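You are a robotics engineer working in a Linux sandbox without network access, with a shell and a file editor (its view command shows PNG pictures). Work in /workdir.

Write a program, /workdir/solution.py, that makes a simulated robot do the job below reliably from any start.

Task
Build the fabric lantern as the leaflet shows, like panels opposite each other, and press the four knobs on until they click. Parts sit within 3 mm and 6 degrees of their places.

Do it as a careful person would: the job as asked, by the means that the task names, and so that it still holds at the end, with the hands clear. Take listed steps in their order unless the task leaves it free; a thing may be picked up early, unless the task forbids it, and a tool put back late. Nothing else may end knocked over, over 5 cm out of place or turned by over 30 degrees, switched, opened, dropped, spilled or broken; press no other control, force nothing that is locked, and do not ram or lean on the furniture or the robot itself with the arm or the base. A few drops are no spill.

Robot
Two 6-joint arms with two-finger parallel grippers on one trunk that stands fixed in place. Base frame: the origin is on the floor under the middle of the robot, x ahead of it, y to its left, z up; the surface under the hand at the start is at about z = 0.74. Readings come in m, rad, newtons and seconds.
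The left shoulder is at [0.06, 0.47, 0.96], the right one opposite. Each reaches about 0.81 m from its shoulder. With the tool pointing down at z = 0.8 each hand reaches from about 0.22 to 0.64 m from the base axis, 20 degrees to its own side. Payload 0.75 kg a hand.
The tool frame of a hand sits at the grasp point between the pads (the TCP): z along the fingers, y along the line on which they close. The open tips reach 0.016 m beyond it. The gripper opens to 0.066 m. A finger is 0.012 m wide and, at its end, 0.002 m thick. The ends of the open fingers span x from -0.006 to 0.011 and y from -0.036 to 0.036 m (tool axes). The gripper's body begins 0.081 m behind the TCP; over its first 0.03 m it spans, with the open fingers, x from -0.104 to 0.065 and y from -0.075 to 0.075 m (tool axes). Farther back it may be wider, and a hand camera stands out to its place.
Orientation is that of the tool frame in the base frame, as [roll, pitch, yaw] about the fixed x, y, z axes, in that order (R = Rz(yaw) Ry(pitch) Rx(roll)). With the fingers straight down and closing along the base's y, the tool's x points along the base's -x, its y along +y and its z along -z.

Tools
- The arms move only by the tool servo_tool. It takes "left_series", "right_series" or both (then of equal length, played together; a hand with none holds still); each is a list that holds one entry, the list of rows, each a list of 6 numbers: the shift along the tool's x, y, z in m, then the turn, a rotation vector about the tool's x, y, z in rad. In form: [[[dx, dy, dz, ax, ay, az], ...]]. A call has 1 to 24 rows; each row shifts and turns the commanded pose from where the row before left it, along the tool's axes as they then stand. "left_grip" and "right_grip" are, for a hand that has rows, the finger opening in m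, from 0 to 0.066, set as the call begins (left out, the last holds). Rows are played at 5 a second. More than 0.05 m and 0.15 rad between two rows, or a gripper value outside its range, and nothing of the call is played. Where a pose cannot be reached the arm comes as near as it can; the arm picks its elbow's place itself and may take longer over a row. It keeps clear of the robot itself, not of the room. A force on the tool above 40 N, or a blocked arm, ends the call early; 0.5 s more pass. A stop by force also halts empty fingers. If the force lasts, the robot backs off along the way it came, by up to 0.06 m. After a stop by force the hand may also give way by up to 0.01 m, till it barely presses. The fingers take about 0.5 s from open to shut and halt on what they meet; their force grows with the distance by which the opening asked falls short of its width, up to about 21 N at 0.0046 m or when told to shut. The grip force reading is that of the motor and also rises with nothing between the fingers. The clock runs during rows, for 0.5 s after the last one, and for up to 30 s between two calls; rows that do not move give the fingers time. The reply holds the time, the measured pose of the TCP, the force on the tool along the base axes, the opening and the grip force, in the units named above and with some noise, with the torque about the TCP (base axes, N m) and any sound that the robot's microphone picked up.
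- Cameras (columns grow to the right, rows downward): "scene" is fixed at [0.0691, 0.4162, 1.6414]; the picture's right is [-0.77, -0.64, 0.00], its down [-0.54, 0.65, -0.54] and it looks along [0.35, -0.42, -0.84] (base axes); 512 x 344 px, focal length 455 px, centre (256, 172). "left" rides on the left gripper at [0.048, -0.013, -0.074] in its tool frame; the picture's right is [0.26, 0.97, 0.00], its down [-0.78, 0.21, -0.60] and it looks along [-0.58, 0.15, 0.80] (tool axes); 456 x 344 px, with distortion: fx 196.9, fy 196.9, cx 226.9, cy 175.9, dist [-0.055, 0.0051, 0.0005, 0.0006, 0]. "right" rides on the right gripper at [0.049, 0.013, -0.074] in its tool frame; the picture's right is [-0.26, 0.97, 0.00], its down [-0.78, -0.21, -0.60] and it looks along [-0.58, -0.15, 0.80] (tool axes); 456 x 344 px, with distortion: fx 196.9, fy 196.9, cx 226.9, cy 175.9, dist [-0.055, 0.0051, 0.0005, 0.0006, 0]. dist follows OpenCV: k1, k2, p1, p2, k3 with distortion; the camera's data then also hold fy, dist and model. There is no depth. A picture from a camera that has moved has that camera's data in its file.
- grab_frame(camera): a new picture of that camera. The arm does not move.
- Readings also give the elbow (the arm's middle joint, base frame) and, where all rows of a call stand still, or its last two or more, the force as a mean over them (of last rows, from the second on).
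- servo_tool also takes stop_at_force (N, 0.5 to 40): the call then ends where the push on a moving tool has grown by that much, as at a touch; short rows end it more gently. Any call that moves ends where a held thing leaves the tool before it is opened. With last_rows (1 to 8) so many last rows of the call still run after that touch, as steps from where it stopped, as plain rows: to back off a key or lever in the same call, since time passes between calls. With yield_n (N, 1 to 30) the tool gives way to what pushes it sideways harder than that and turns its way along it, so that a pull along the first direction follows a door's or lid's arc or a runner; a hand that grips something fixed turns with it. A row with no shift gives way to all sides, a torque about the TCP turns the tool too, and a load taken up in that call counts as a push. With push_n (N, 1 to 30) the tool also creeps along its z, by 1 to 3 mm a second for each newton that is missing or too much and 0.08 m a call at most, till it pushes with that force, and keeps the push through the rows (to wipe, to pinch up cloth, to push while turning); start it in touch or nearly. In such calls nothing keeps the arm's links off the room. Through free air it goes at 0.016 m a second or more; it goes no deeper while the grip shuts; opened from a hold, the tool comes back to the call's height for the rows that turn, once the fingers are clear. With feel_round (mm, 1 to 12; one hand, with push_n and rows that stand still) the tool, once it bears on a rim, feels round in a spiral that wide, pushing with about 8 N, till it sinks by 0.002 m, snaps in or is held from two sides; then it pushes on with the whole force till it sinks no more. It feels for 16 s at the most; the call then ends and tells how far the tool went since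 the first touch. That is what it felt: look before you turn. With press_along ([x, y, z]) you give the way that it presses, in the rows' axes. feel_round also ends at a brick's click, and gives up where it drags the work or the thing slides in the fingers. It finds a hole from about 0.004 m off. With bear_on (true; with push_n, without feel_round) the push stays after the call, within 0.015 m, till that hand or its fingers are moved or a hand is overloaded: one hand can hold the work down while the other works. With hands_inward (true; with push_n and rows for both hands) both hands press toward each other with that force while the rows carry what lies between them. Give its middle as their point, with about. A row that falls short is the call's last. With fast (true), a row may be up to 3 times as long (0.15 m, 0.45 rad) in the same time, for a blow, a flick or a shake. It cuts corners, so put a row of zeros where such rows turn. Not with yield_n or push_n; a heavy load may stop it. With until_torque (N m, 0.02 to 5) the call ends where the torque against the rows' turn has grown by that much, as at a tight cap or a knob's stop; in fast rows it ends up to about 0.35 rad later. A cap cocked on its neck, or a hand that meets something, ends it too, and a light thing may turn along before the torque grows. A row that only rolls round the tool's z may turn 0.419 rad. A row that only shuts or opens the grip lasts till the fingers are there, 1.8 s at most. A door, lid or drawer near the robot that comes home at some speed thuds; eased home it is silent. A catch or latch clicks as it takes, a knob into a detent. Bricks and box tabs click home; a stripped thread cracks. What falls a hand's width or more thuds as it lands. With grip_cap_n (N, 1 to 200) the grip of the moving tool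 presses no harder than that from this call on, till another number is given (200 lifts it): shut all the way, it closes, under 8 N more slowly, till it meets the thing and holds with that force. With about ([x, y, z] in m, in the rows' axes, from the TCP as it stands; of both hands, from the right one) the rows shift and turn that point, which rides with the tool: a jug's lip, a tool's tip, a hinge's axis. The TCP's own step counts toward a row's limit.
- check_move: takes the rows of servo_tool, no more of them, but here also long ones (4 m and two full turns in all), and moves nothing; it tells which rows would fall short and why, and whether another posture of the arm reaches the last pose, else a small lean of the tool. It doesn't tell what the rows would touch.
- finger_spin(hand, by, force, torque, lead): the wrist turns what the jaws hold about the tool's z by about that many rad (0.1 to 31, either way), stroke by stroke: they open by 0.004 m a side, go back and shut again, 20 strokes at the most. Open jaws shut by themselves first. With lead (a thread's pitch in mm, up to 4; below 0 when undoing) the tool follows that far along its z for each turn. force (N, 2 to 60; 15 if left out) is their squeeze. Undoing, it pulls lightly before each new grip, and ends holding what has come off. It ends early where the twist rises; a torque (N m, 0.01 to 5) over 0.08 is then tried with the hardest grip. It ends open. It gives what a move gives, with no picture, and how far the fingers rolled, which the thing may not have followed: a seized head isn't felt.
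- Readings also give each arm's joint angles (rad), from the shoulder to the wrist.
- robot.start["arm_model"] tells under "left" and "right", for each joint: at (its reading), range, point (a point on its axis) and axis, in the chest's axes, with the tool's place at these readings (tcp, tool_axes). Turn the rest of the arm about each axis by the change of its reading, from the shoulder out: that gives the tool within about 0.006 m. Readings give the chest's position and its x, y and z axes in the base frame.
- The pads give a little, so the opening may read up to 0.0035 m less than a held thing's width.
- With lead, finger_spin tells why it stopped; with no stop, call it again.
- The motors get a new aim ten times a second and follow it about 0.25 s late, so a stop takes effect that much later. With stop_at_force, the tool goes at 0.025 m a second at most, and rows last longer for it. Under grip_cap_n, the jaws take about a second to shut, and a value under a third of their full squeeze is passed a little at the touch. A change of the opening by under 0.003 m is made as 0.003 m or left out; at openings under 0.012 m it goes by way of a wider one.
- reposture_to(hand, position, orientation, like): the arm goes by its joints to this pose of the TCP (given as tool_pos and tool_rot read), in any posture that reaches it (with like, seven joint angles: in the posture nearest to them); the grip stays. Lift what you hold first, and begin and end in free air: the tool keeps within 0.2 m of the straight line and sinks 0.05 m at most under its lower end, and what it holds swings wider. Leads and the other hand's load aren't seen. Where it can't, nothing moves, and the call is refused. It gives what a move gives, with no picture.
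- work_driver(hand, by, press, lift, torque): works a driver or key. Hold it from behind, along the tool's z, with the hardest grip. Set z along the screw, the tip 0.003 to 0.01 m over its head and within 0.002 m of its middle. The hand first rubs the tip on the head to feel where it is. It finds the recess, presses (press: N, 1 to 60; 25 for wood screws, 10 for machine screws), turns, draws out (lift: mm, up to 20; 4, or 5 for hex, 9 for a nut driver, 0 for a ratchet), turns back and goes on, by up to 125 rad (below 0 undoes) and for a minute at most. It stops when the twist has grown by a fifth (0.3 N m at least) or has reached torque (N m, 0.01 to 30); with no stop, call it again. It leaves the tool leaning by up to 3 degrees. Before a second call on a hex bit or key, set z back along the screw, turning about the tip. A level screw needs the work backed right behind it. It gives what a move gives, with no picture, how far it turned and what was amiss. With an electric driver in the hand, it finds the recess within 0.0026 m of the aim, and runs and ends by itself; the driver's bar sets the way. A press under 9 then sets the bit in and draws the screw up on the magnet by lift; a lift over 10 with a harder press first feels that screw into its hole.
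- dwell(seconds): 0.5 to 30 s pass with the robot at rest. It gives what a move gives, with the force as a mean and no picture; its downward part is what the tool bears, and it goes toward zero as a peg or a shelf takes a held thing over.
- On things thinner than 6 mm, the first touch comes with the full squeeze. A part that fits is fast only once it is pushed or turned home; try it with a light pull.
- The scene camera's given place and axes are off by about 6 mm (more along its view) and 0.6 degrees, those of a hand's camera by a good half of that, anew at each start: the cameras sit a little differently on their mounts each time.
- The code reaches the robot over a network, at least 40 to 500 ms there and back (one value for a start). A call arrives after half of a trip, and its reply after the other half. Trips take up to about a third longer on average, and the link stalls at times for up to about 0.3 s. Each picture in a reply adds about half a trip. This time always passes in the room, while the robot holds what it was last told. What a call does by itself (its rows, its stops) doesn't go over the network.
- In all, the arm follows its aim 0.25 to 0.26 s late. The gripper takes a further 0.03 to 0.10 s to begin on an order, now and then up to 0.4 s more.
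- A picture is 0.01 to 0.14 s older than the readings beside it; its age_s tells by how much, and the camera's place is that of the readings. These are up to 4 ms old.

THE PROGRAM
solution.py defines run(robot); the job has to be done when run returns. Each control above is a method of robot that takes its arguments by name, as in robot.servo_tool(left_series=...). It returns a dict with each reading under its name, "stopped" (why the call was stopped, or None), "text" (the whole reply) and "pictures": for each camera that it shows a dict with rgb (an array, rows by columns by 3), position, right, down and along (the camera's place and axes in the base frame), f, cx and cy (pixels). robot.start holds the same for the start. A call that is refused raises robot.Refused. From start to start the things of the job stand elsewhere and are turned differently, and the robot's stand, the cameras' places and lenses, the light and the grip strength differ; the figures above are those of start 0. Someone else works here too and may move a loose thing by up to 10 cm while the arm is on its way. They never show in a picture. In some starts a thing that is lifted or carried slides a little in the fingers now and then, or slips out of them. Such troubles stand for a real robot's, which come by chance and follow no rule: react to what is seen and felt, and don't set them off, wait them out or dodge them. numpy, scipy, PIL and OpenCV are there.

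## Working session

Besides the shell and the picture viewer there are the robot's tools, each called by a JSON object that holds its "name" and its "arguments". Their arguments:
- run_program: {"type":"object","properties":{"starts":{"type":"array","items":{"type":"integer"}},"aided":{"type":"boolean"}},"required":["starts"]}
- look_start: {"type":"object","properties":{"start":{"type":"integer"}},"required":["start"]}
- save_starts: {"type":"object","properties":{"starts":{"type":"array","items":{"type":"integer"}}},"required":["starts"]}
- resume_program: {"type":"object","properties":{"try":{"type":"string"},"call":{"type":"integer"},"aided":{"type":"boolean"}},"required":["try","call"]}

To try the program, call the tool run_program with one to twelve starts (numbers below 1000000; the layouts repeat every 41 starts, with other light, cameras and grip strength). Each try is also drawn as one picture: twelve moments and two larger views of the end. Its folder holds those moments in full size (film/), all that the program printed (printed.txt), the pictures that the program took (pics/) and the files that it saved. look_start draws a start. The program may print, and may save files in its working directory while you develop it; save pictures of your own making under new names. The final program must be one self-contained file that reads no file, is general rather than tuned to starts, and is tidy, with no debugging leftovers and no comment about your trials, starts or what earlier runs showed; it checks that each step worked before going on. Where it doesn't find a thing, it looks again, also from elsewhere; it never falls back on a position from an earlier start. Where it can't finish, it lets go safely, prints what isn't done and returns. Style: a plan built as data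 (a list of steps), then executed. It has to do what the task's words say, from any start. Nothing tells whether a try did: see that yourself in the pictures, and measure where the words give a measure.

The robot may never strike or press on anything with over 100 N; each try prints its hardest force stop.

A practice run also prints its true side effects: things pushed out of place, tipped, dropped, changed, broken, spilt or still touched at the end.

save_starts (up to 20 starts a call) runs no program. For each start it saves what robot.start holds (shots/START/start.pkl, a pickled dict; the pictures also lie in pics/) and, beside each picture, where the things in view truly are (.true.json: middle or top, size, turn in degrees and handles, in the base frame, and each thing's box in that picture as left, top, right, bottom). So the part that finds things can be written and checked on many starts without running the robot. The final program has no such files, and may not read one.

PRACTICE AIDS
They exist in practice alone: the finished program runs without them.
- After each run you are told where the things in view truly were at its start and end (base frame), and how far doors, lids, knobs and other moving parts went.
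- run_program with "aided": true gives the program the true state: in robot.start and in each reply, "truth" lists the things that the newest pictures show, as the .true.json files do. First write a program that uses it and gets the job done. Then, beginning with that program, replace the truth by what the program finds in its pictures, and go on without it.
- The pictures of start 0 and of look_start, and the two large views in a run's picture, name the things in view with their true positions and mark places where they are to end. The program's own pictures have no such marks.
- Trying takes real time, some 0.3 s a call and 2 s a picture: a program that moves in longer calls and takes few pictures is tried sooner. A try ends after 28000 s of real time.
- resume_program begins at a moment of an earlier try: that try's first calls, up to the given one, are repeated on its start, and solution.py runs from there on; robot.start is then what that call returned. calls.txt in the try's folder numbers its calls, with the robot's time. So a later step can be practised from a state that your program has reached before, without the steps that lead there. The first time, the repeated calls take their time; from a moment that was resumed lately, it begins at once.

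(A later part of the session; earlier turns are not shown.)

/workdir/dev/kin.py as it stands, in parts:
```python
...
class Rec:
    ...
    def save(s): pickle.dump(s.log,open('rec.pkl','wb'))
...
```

View /workdir/runs/041_start215/film.png

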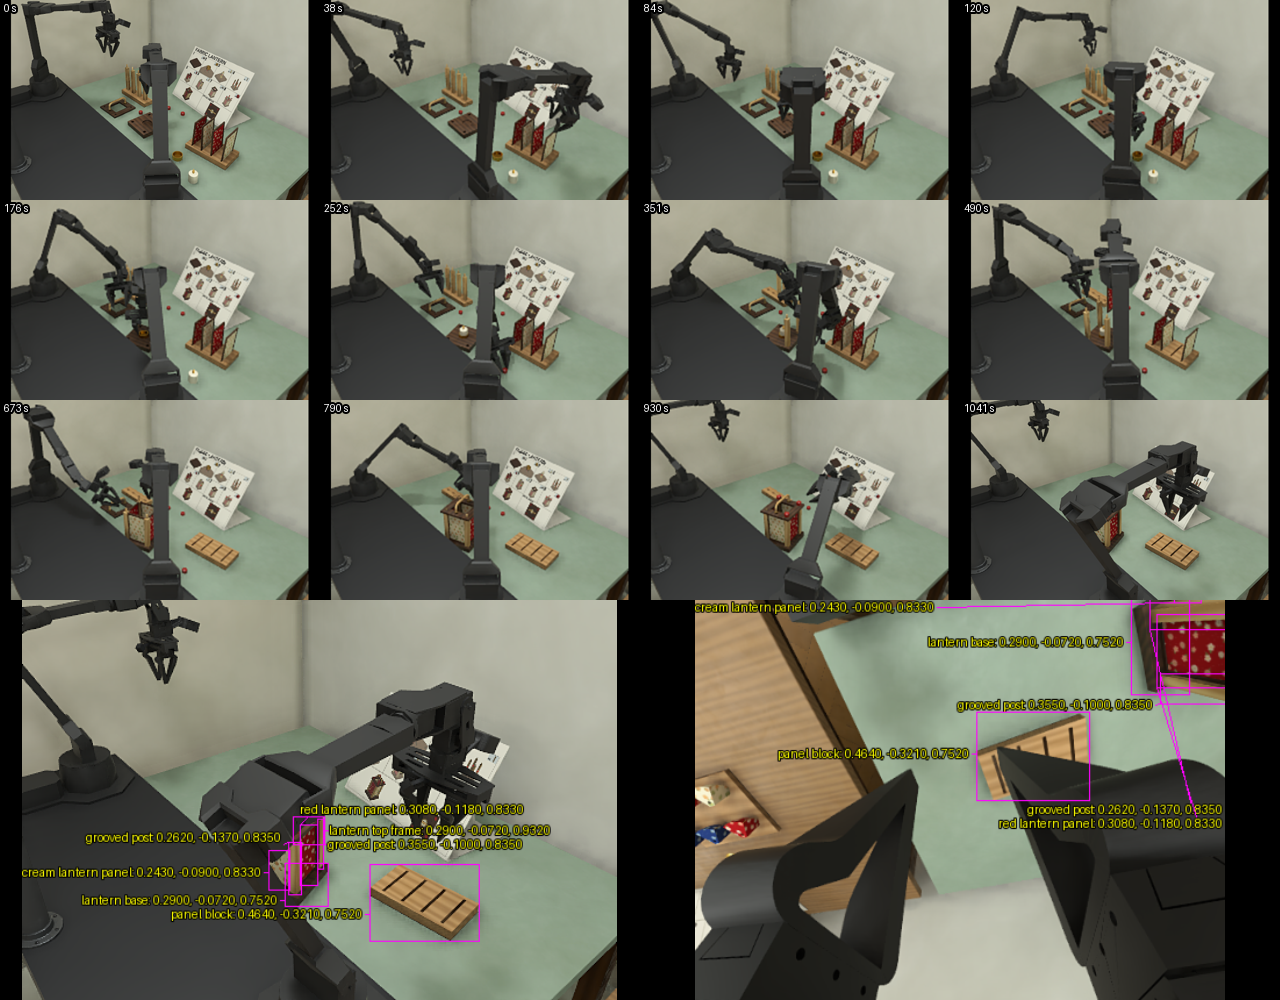

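```bash
cd /workdir; cat > dev/ends.py <<'E'
import sys,glob,os
from PIL import Image, ImageDraw
run=sys.argv[1]
ds=sorted(glob.glob(f'runs/{run}_*'))
for half in range(0,len(ds),4):
    part=ds[half:half+4]
    M=Image.new('RGB',(456*4,344*len(part)))
    for r,d in enumerate(part):
        ps=sorted(glob.glob(d+'/pics/*.png'),key=lambda p:int(os.path.basename(p).split('_')[0]))[-4:]
        for c,p in enumerate(ps):
            im=Image.open(p).convert('RGB').resize((456,344)); ImageDraw.Draw(im).text((4,4),d.split('_')[-1]+' '+os.path.basename(p),fill=(255,255,0))
            M.paste(im,(456*c,344*r))
    M.save(f'/tmp/ends_{half//4}.png')
E
python dev/ends.py 041; sed -n '/def inspect/,/def withdraw/p' src/i_builder.py; sed -n '/    def press/,/def inspect/p' src/i_builder.py
```

```text
    def inspect(self):
        """Makes sure that the top frame and the knobs, which rest on all the rest, still show in their seats."""
        since = self.world.looks
        for _ in range(5):
            unseen = [thing for thing in self.world.all(TOP, KNOB) if thing.seen <= since]
            if not unseen:
                return
            self.examine(*unseen)
        raise Trouble("not all parts show in their seats")

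    def recover(self):
        """Frees the hands after a step has failed."""
        for arm in self.arms:
            for remedy in (self.put_back, self.put_back, self.put_back, self.abandon):
                if arm.held:
                    with contextlib.suppress(Trouble):
                        remedy(arm.held)
            if arm.held:
                raise Trouble(f"the {arm.held.kind.name} cannot be put down")

    def withdraw(self):
    def press(self, seat):
        """Presses a knob home with the shut fingertips, ever harder until it clicks."""
        knob, base = self.part_in(seat), self.base
        carry = plan_carry(self.world, knob, [Goal(0, knob.pose)], LIFT, whim=self.whim, handling=PRESSING)
        if carry is None:
            raise Trouble("there is no way to press the knob")
        arm, clicks = carry.arm, carry.arm.clicks
        self.approach(carry._replace(grasp=up(4 * MM) @ carry.grasp), PRESSING)
        on_knob = knob.pose @ carry.grasp
        arm.aim(up(-MM) @ on_knob, touching=True)
        for force in range(10, 31, 4):
            arm.push(up((arm.hand.pose - on_knob)[2, 3]) @ on_knob, force)
            if arm.clicks > clicks:
                break
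        arm.aim(up(LIFT) @ on_knob, touching=True)
        arm.grip(HANDLING[KNOB].opening * MM)
        knob.attach(base, spread(0.4, 3, 0.003, 0), up(-KNOB_TRAVEL * MM) @ seat.local)
        if arm.clicks == clicks:
            self.examine(knob)
            if knob.seen < self.world.looks or (seat.local - knob.local)[2, 3] < 0.7 * KNOB_TRAVEL * MM:
                raise Trouble("the knob did not click")

    def place(self, thing, host, local):
        """Sets the held thing into the host at the pose local, lets go and checks that it stays there."""
        arm, handling = thing.holder, HANDLING[thing.kind]
        if host.kind is PANEL_RACK:
            handling = handling._replace(entry=18, hover=32)
        arm.holes.append(Goal(0, local, host))
        self.carry_over(arm, host.pose @ local, handling.hover * MM)
        watcher = self.insert(thing, host, local, handling)
        thing.attach(host, spread(1, 1.5, 0.015, 0.02 * (thing.kind.folds > 0)), local)
        self.let_go(arm, handling)
        host.loosen(*host.play(0.5, 0.005))
        looks = self.world.looks
        for viewer in filter(None, (watcher, arm)):
            viewer.look()
        if not self.sits(thing, local, looks):
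            raise Trouble(f"the {thing.kind.name} does not sit in its place")

    def sits(self, thing, local, since):
        """Whether the pictures after the given one show the thing at the pose local on its host."""
        for _ in range(3):
            off = twist_of(inv(local) @ thing.local)
            if thing.seen > since and norm(off[:3]) < 2.5 * MM and norm(off[3:5]) < 0.08 and abs(off[5]) < 0.3:
                return True
            self.examine(thing)
        return False

    def post_watcher(self, arm, goal, handling, elsewhere):
        """Brings the other hand's camera to where it sees the held thing enter from the side."""
        thing, entry = arm.held, up((handling.entry + 3) * MM) @ goal
        foot = thing.kind.points[thing.kind.points[:, 2] < thing.kind.points[:, 2].min() + 0.012]
        points = apply(entry, RANDOM.choice(foot, 40))
        bodies = arm.bodies_at(stations(goal @ inv(thing.local), handling.hover * MM)[:3])

        def worth(eye):
            if eye is None:
                return np.ones(len(points))
            novelty = min(0.3 + 10 * norm(eye - arm.other.camera.pose[:3, 3]), 1) if elsewhere else 1
            from_side = np.minimum(norm(unit(eye - points)[:, :2], axis=1), 0.9)
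            return novelty * from_side / norm(eye - points, axis=1).clip(0.14)
        watcher, q = plan_view(self.world, [arm.other], points, worth, (0.15, 0.42), [*bodies, Body(thing.kind, entry)])
        if watcher and q is not watcher.q:
            watcher.travel(q)
        return watcher

    def insert(self, thing, host, local, handling):
        """Lowers the held thing into the host, in light tries until it enters. Returns the arm that watched.

        A touch from below pushes the hand outward, so the aim is a little toward the shoulder.
        """
        arm, misses = thing.holder, []

        def hand_at(height, spot=(0, 0)):
            return host.pose @ local @ pose(np.append(spot, height) * MM) @ inv(thing.local)

        def off():
            return (inv(host.pose @ local) @ thing.pose)[:3, 3] / MM

        def look(slide):
            host.loosen(*host.play(0.2 + 0.2 * slide, 0.002))
            self.look_at_load(arm, slide, watcher)

        def hovers(height):
            arm.settle(hand_at(height, spot), thing.local, DOWN, 0.7 * MM)
            look(0.1)
            return norm(off()[:2] - spot) < 1

        def goes_home():
            if not arm.probe((off()[2] - handling.entry) * MM) or thing.kind in PANELS and arm.load_has_turned():
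                return False
            if thing.kind is not KNOB:
                arm.aim(hand_at(-1.5, spot), thing.local, touching=True)
                for force in (4, 8):
                    if off()[2] > 0.5:
                        arm.push(hand_at(off()[2], spot), force)
            return off()[2] < 5

        for attempt in range(18):
            if attempt % 6 == 0:
                watcher = self.post_watcher(arm, host.pose @ local, handling, attempt > 0)
                look(2)
            if self.hardship(thing, host.pose @ local) == np.inf:
                raise Trouble(f"the {thing.kind.name} has slid too far in the fingers")
            inward = unit(apply(inv(host.pose @ local), shoulder(arm.side))[:2])
            spot = next_spot(0.6 * inward, misses)
            if all(map(hovers, sorted({handling.hover - 11, handling.entry + 3}, reverse=True))):
                spot = off()[:2]
                misses.append(spot)
                if goes_home():
                    return watcher
                arm.aim(hand_at(handling.hover - 4), thing.local, touching=True)
                look(1.5)
        thing.fallen = thing.kind in (KNOB, CUP)
        raise Trouble(f"the {thing.kind.name} did not enter")

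    def inspect(self):
```

View /tmp/ends_0.png

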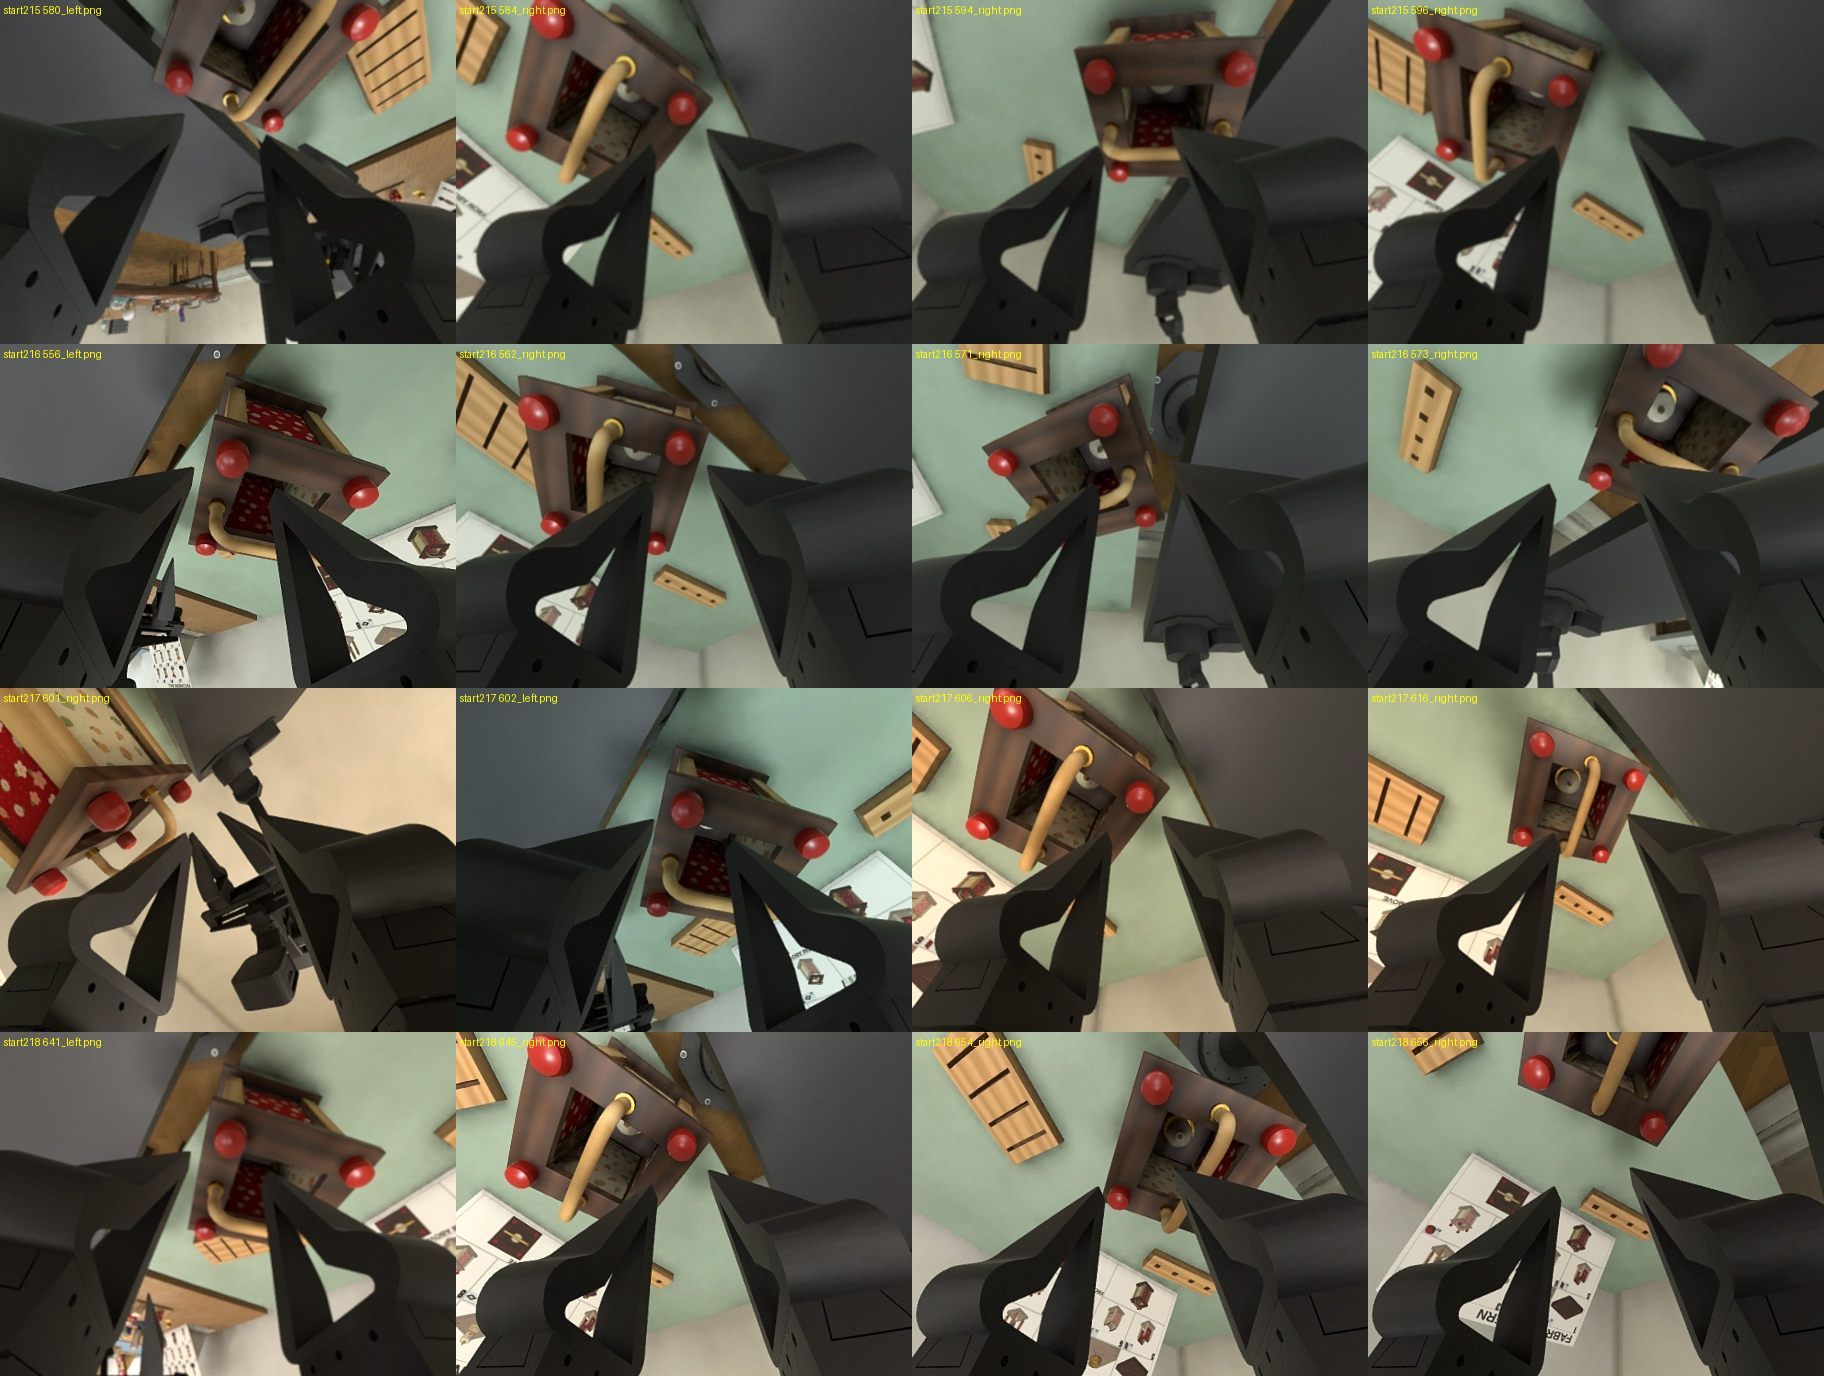

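View /tmp/ends_1.png

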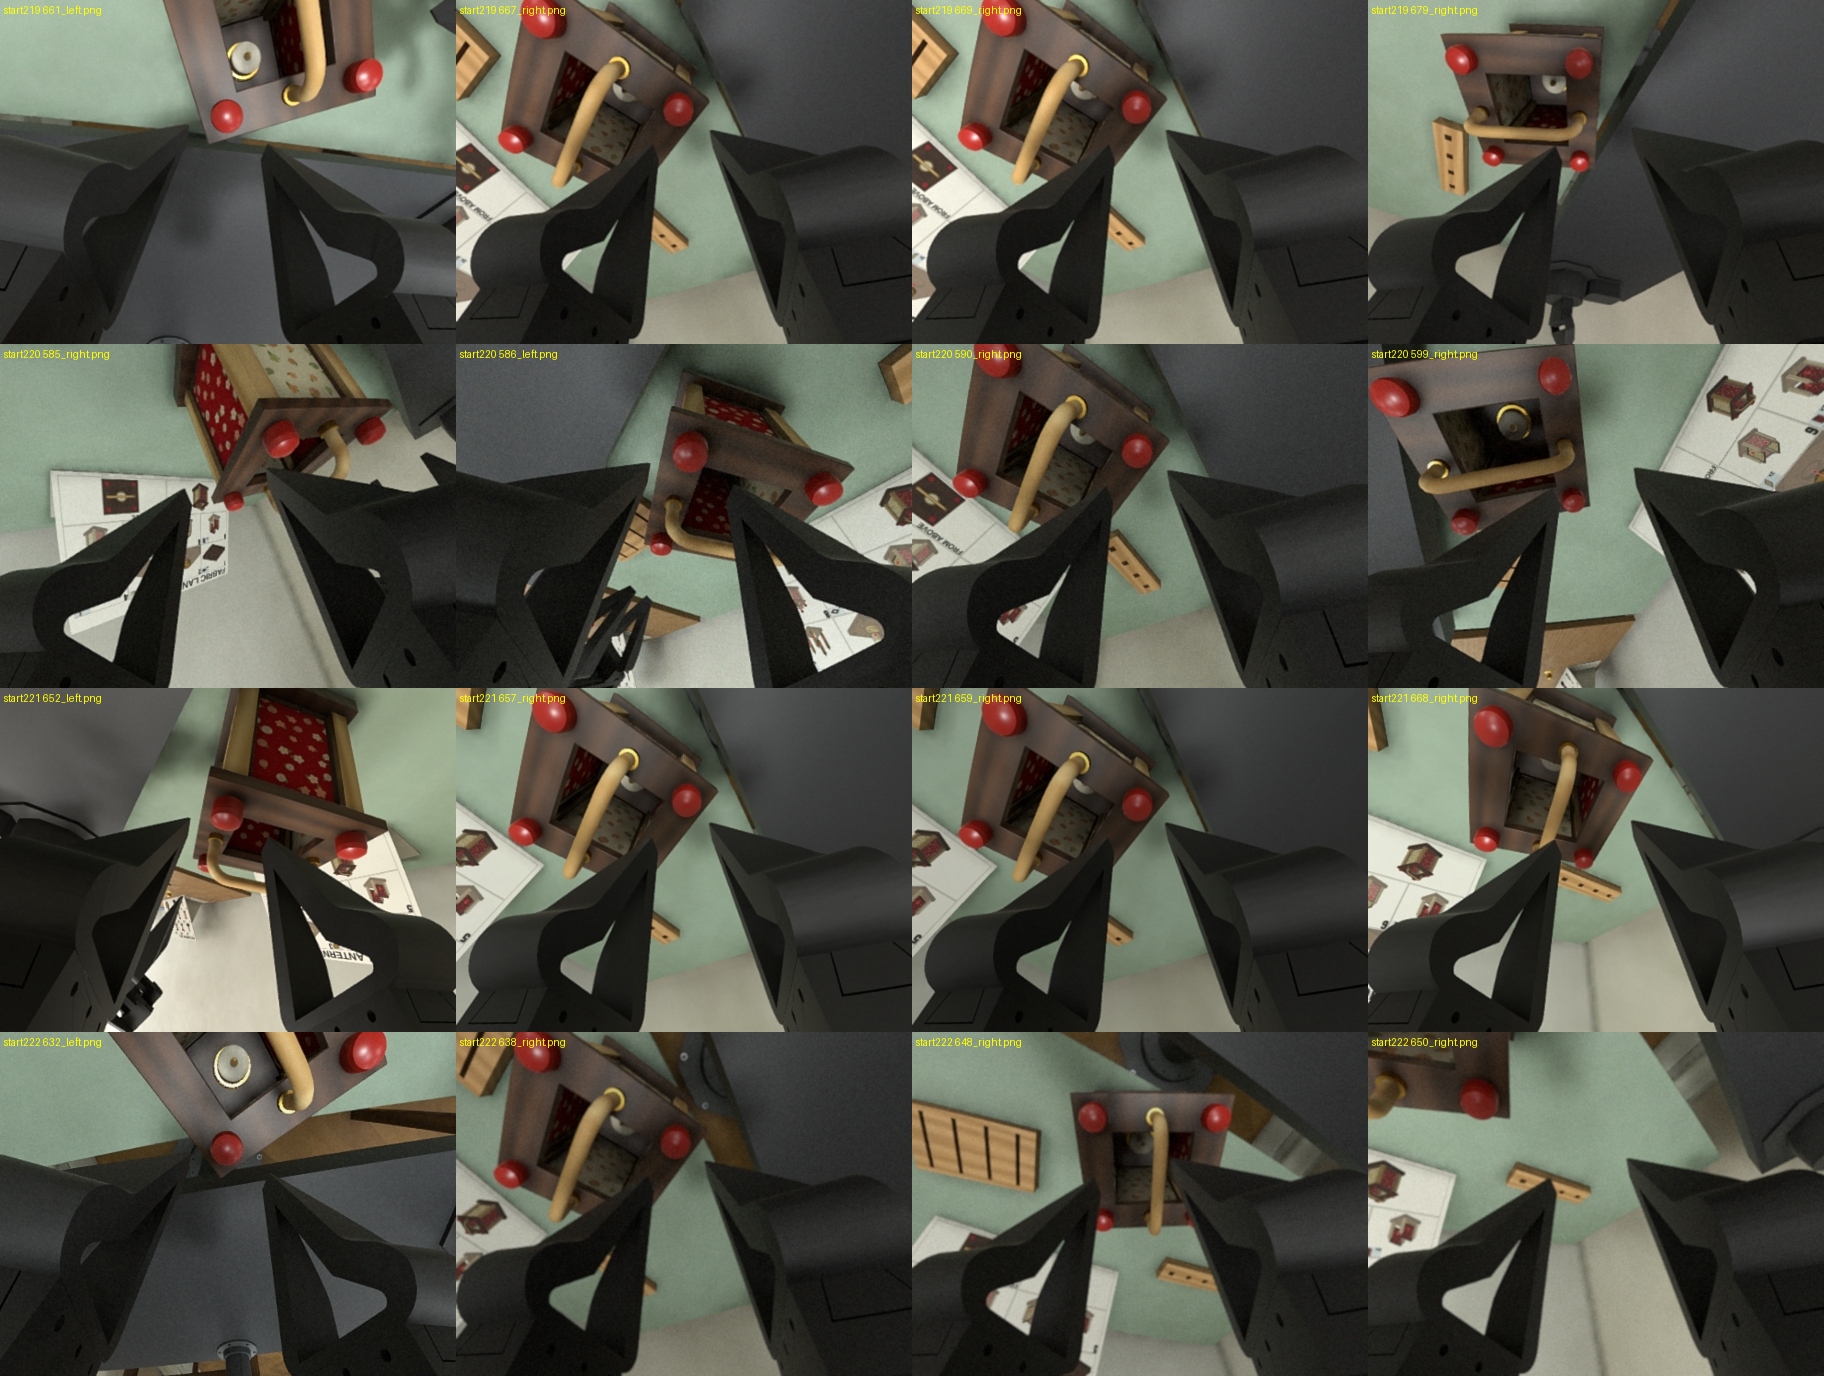

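View /tmp/ends_2.png

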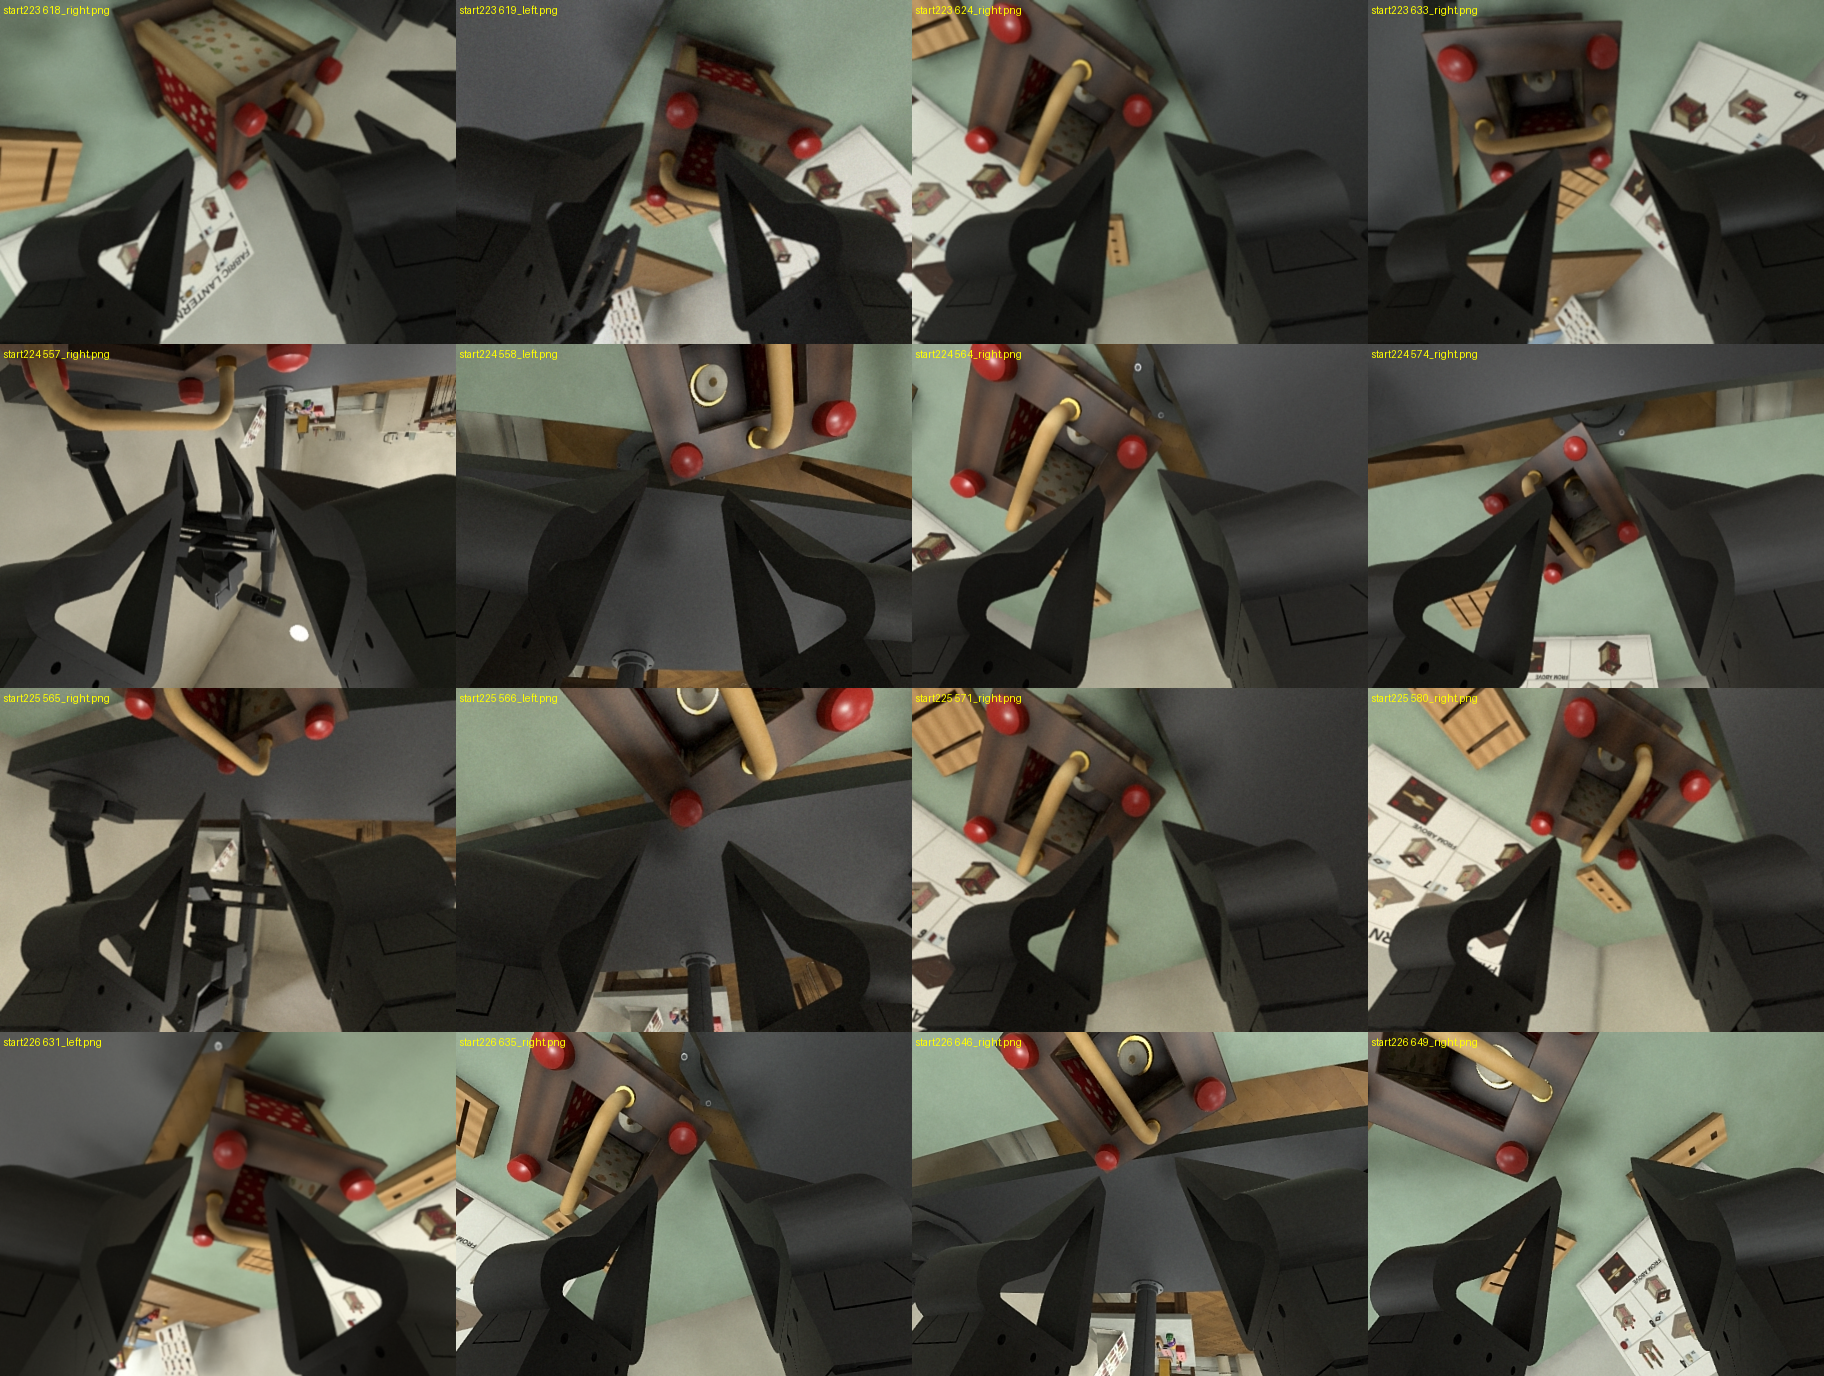

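```bash
cd /workdir; cmp solution.py runs/041_start226/solution.py && echo same; grep -h -v "servo_tool$\|grab_frame$" runs/041_*/calls.txt | cut -c1-160 | awk '{$1="";$2="";print}' | sort | uniq -c | sort -rn | head; grep -n "left the tool\|Trouble(" solution.py | cut -c1-170
```

```text
same
     28   s reposture_to
28:class Trouble(Exception):
1301:            raise Trouble(f"{control} was refused: {refusal}") from refusal
1315:                raise Trouble(f"the {self.name} arm was stopped: {reply['stopped'] or 'out of reach'}")
1326:        raise Trouble(f"the {thing.kind.name} slipped out of the fingers")
1357:            raise Trouble("the way leads out of the arm's reach")
1461:            raise Trouble(f"the {self.name} arm has no free way")
1780:        raise Trouble(f"no {kind.name} was found")
1800:            raise Trouble(f"the {thing.kind.name} is not where it was")
1816:            raise Trouble(f"the fingers missed the {thing.kind.name}")
1921:        raise Trouble(f"there is no way to move the {thing.kind.name}")
1929:            raise Trouble(f"something lies where the {thing.kind.name} was to go")
1944:            raise Trouble(f"there is no place for the {thing.kind.name}")
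1982:                raise Trouble("there is no way to slide the base")
1987:        raise Trouble("the base did not come to its place")
2053:        raise Trouble(f"there is no way to bring the {seat.kind.name} to its seat")
2070:            raise Trouble("there is no way to press the knob")
2085:                raise Trouble("the knob did not click")
2102:            raise Trouble(f"the {thing.kind.name} does not sit in its place")
2168:                raise Trouble(f"the {thing.kind.name} has slid too far in the fingers")
2179:        raise Trouble(f"the {thing.kind.name} did not enter")
2189:        raise Trouble("not all parts show in their seats")
2199:                raise Trouble(f"the {arm.held.kind.name} cannot be put down")
```

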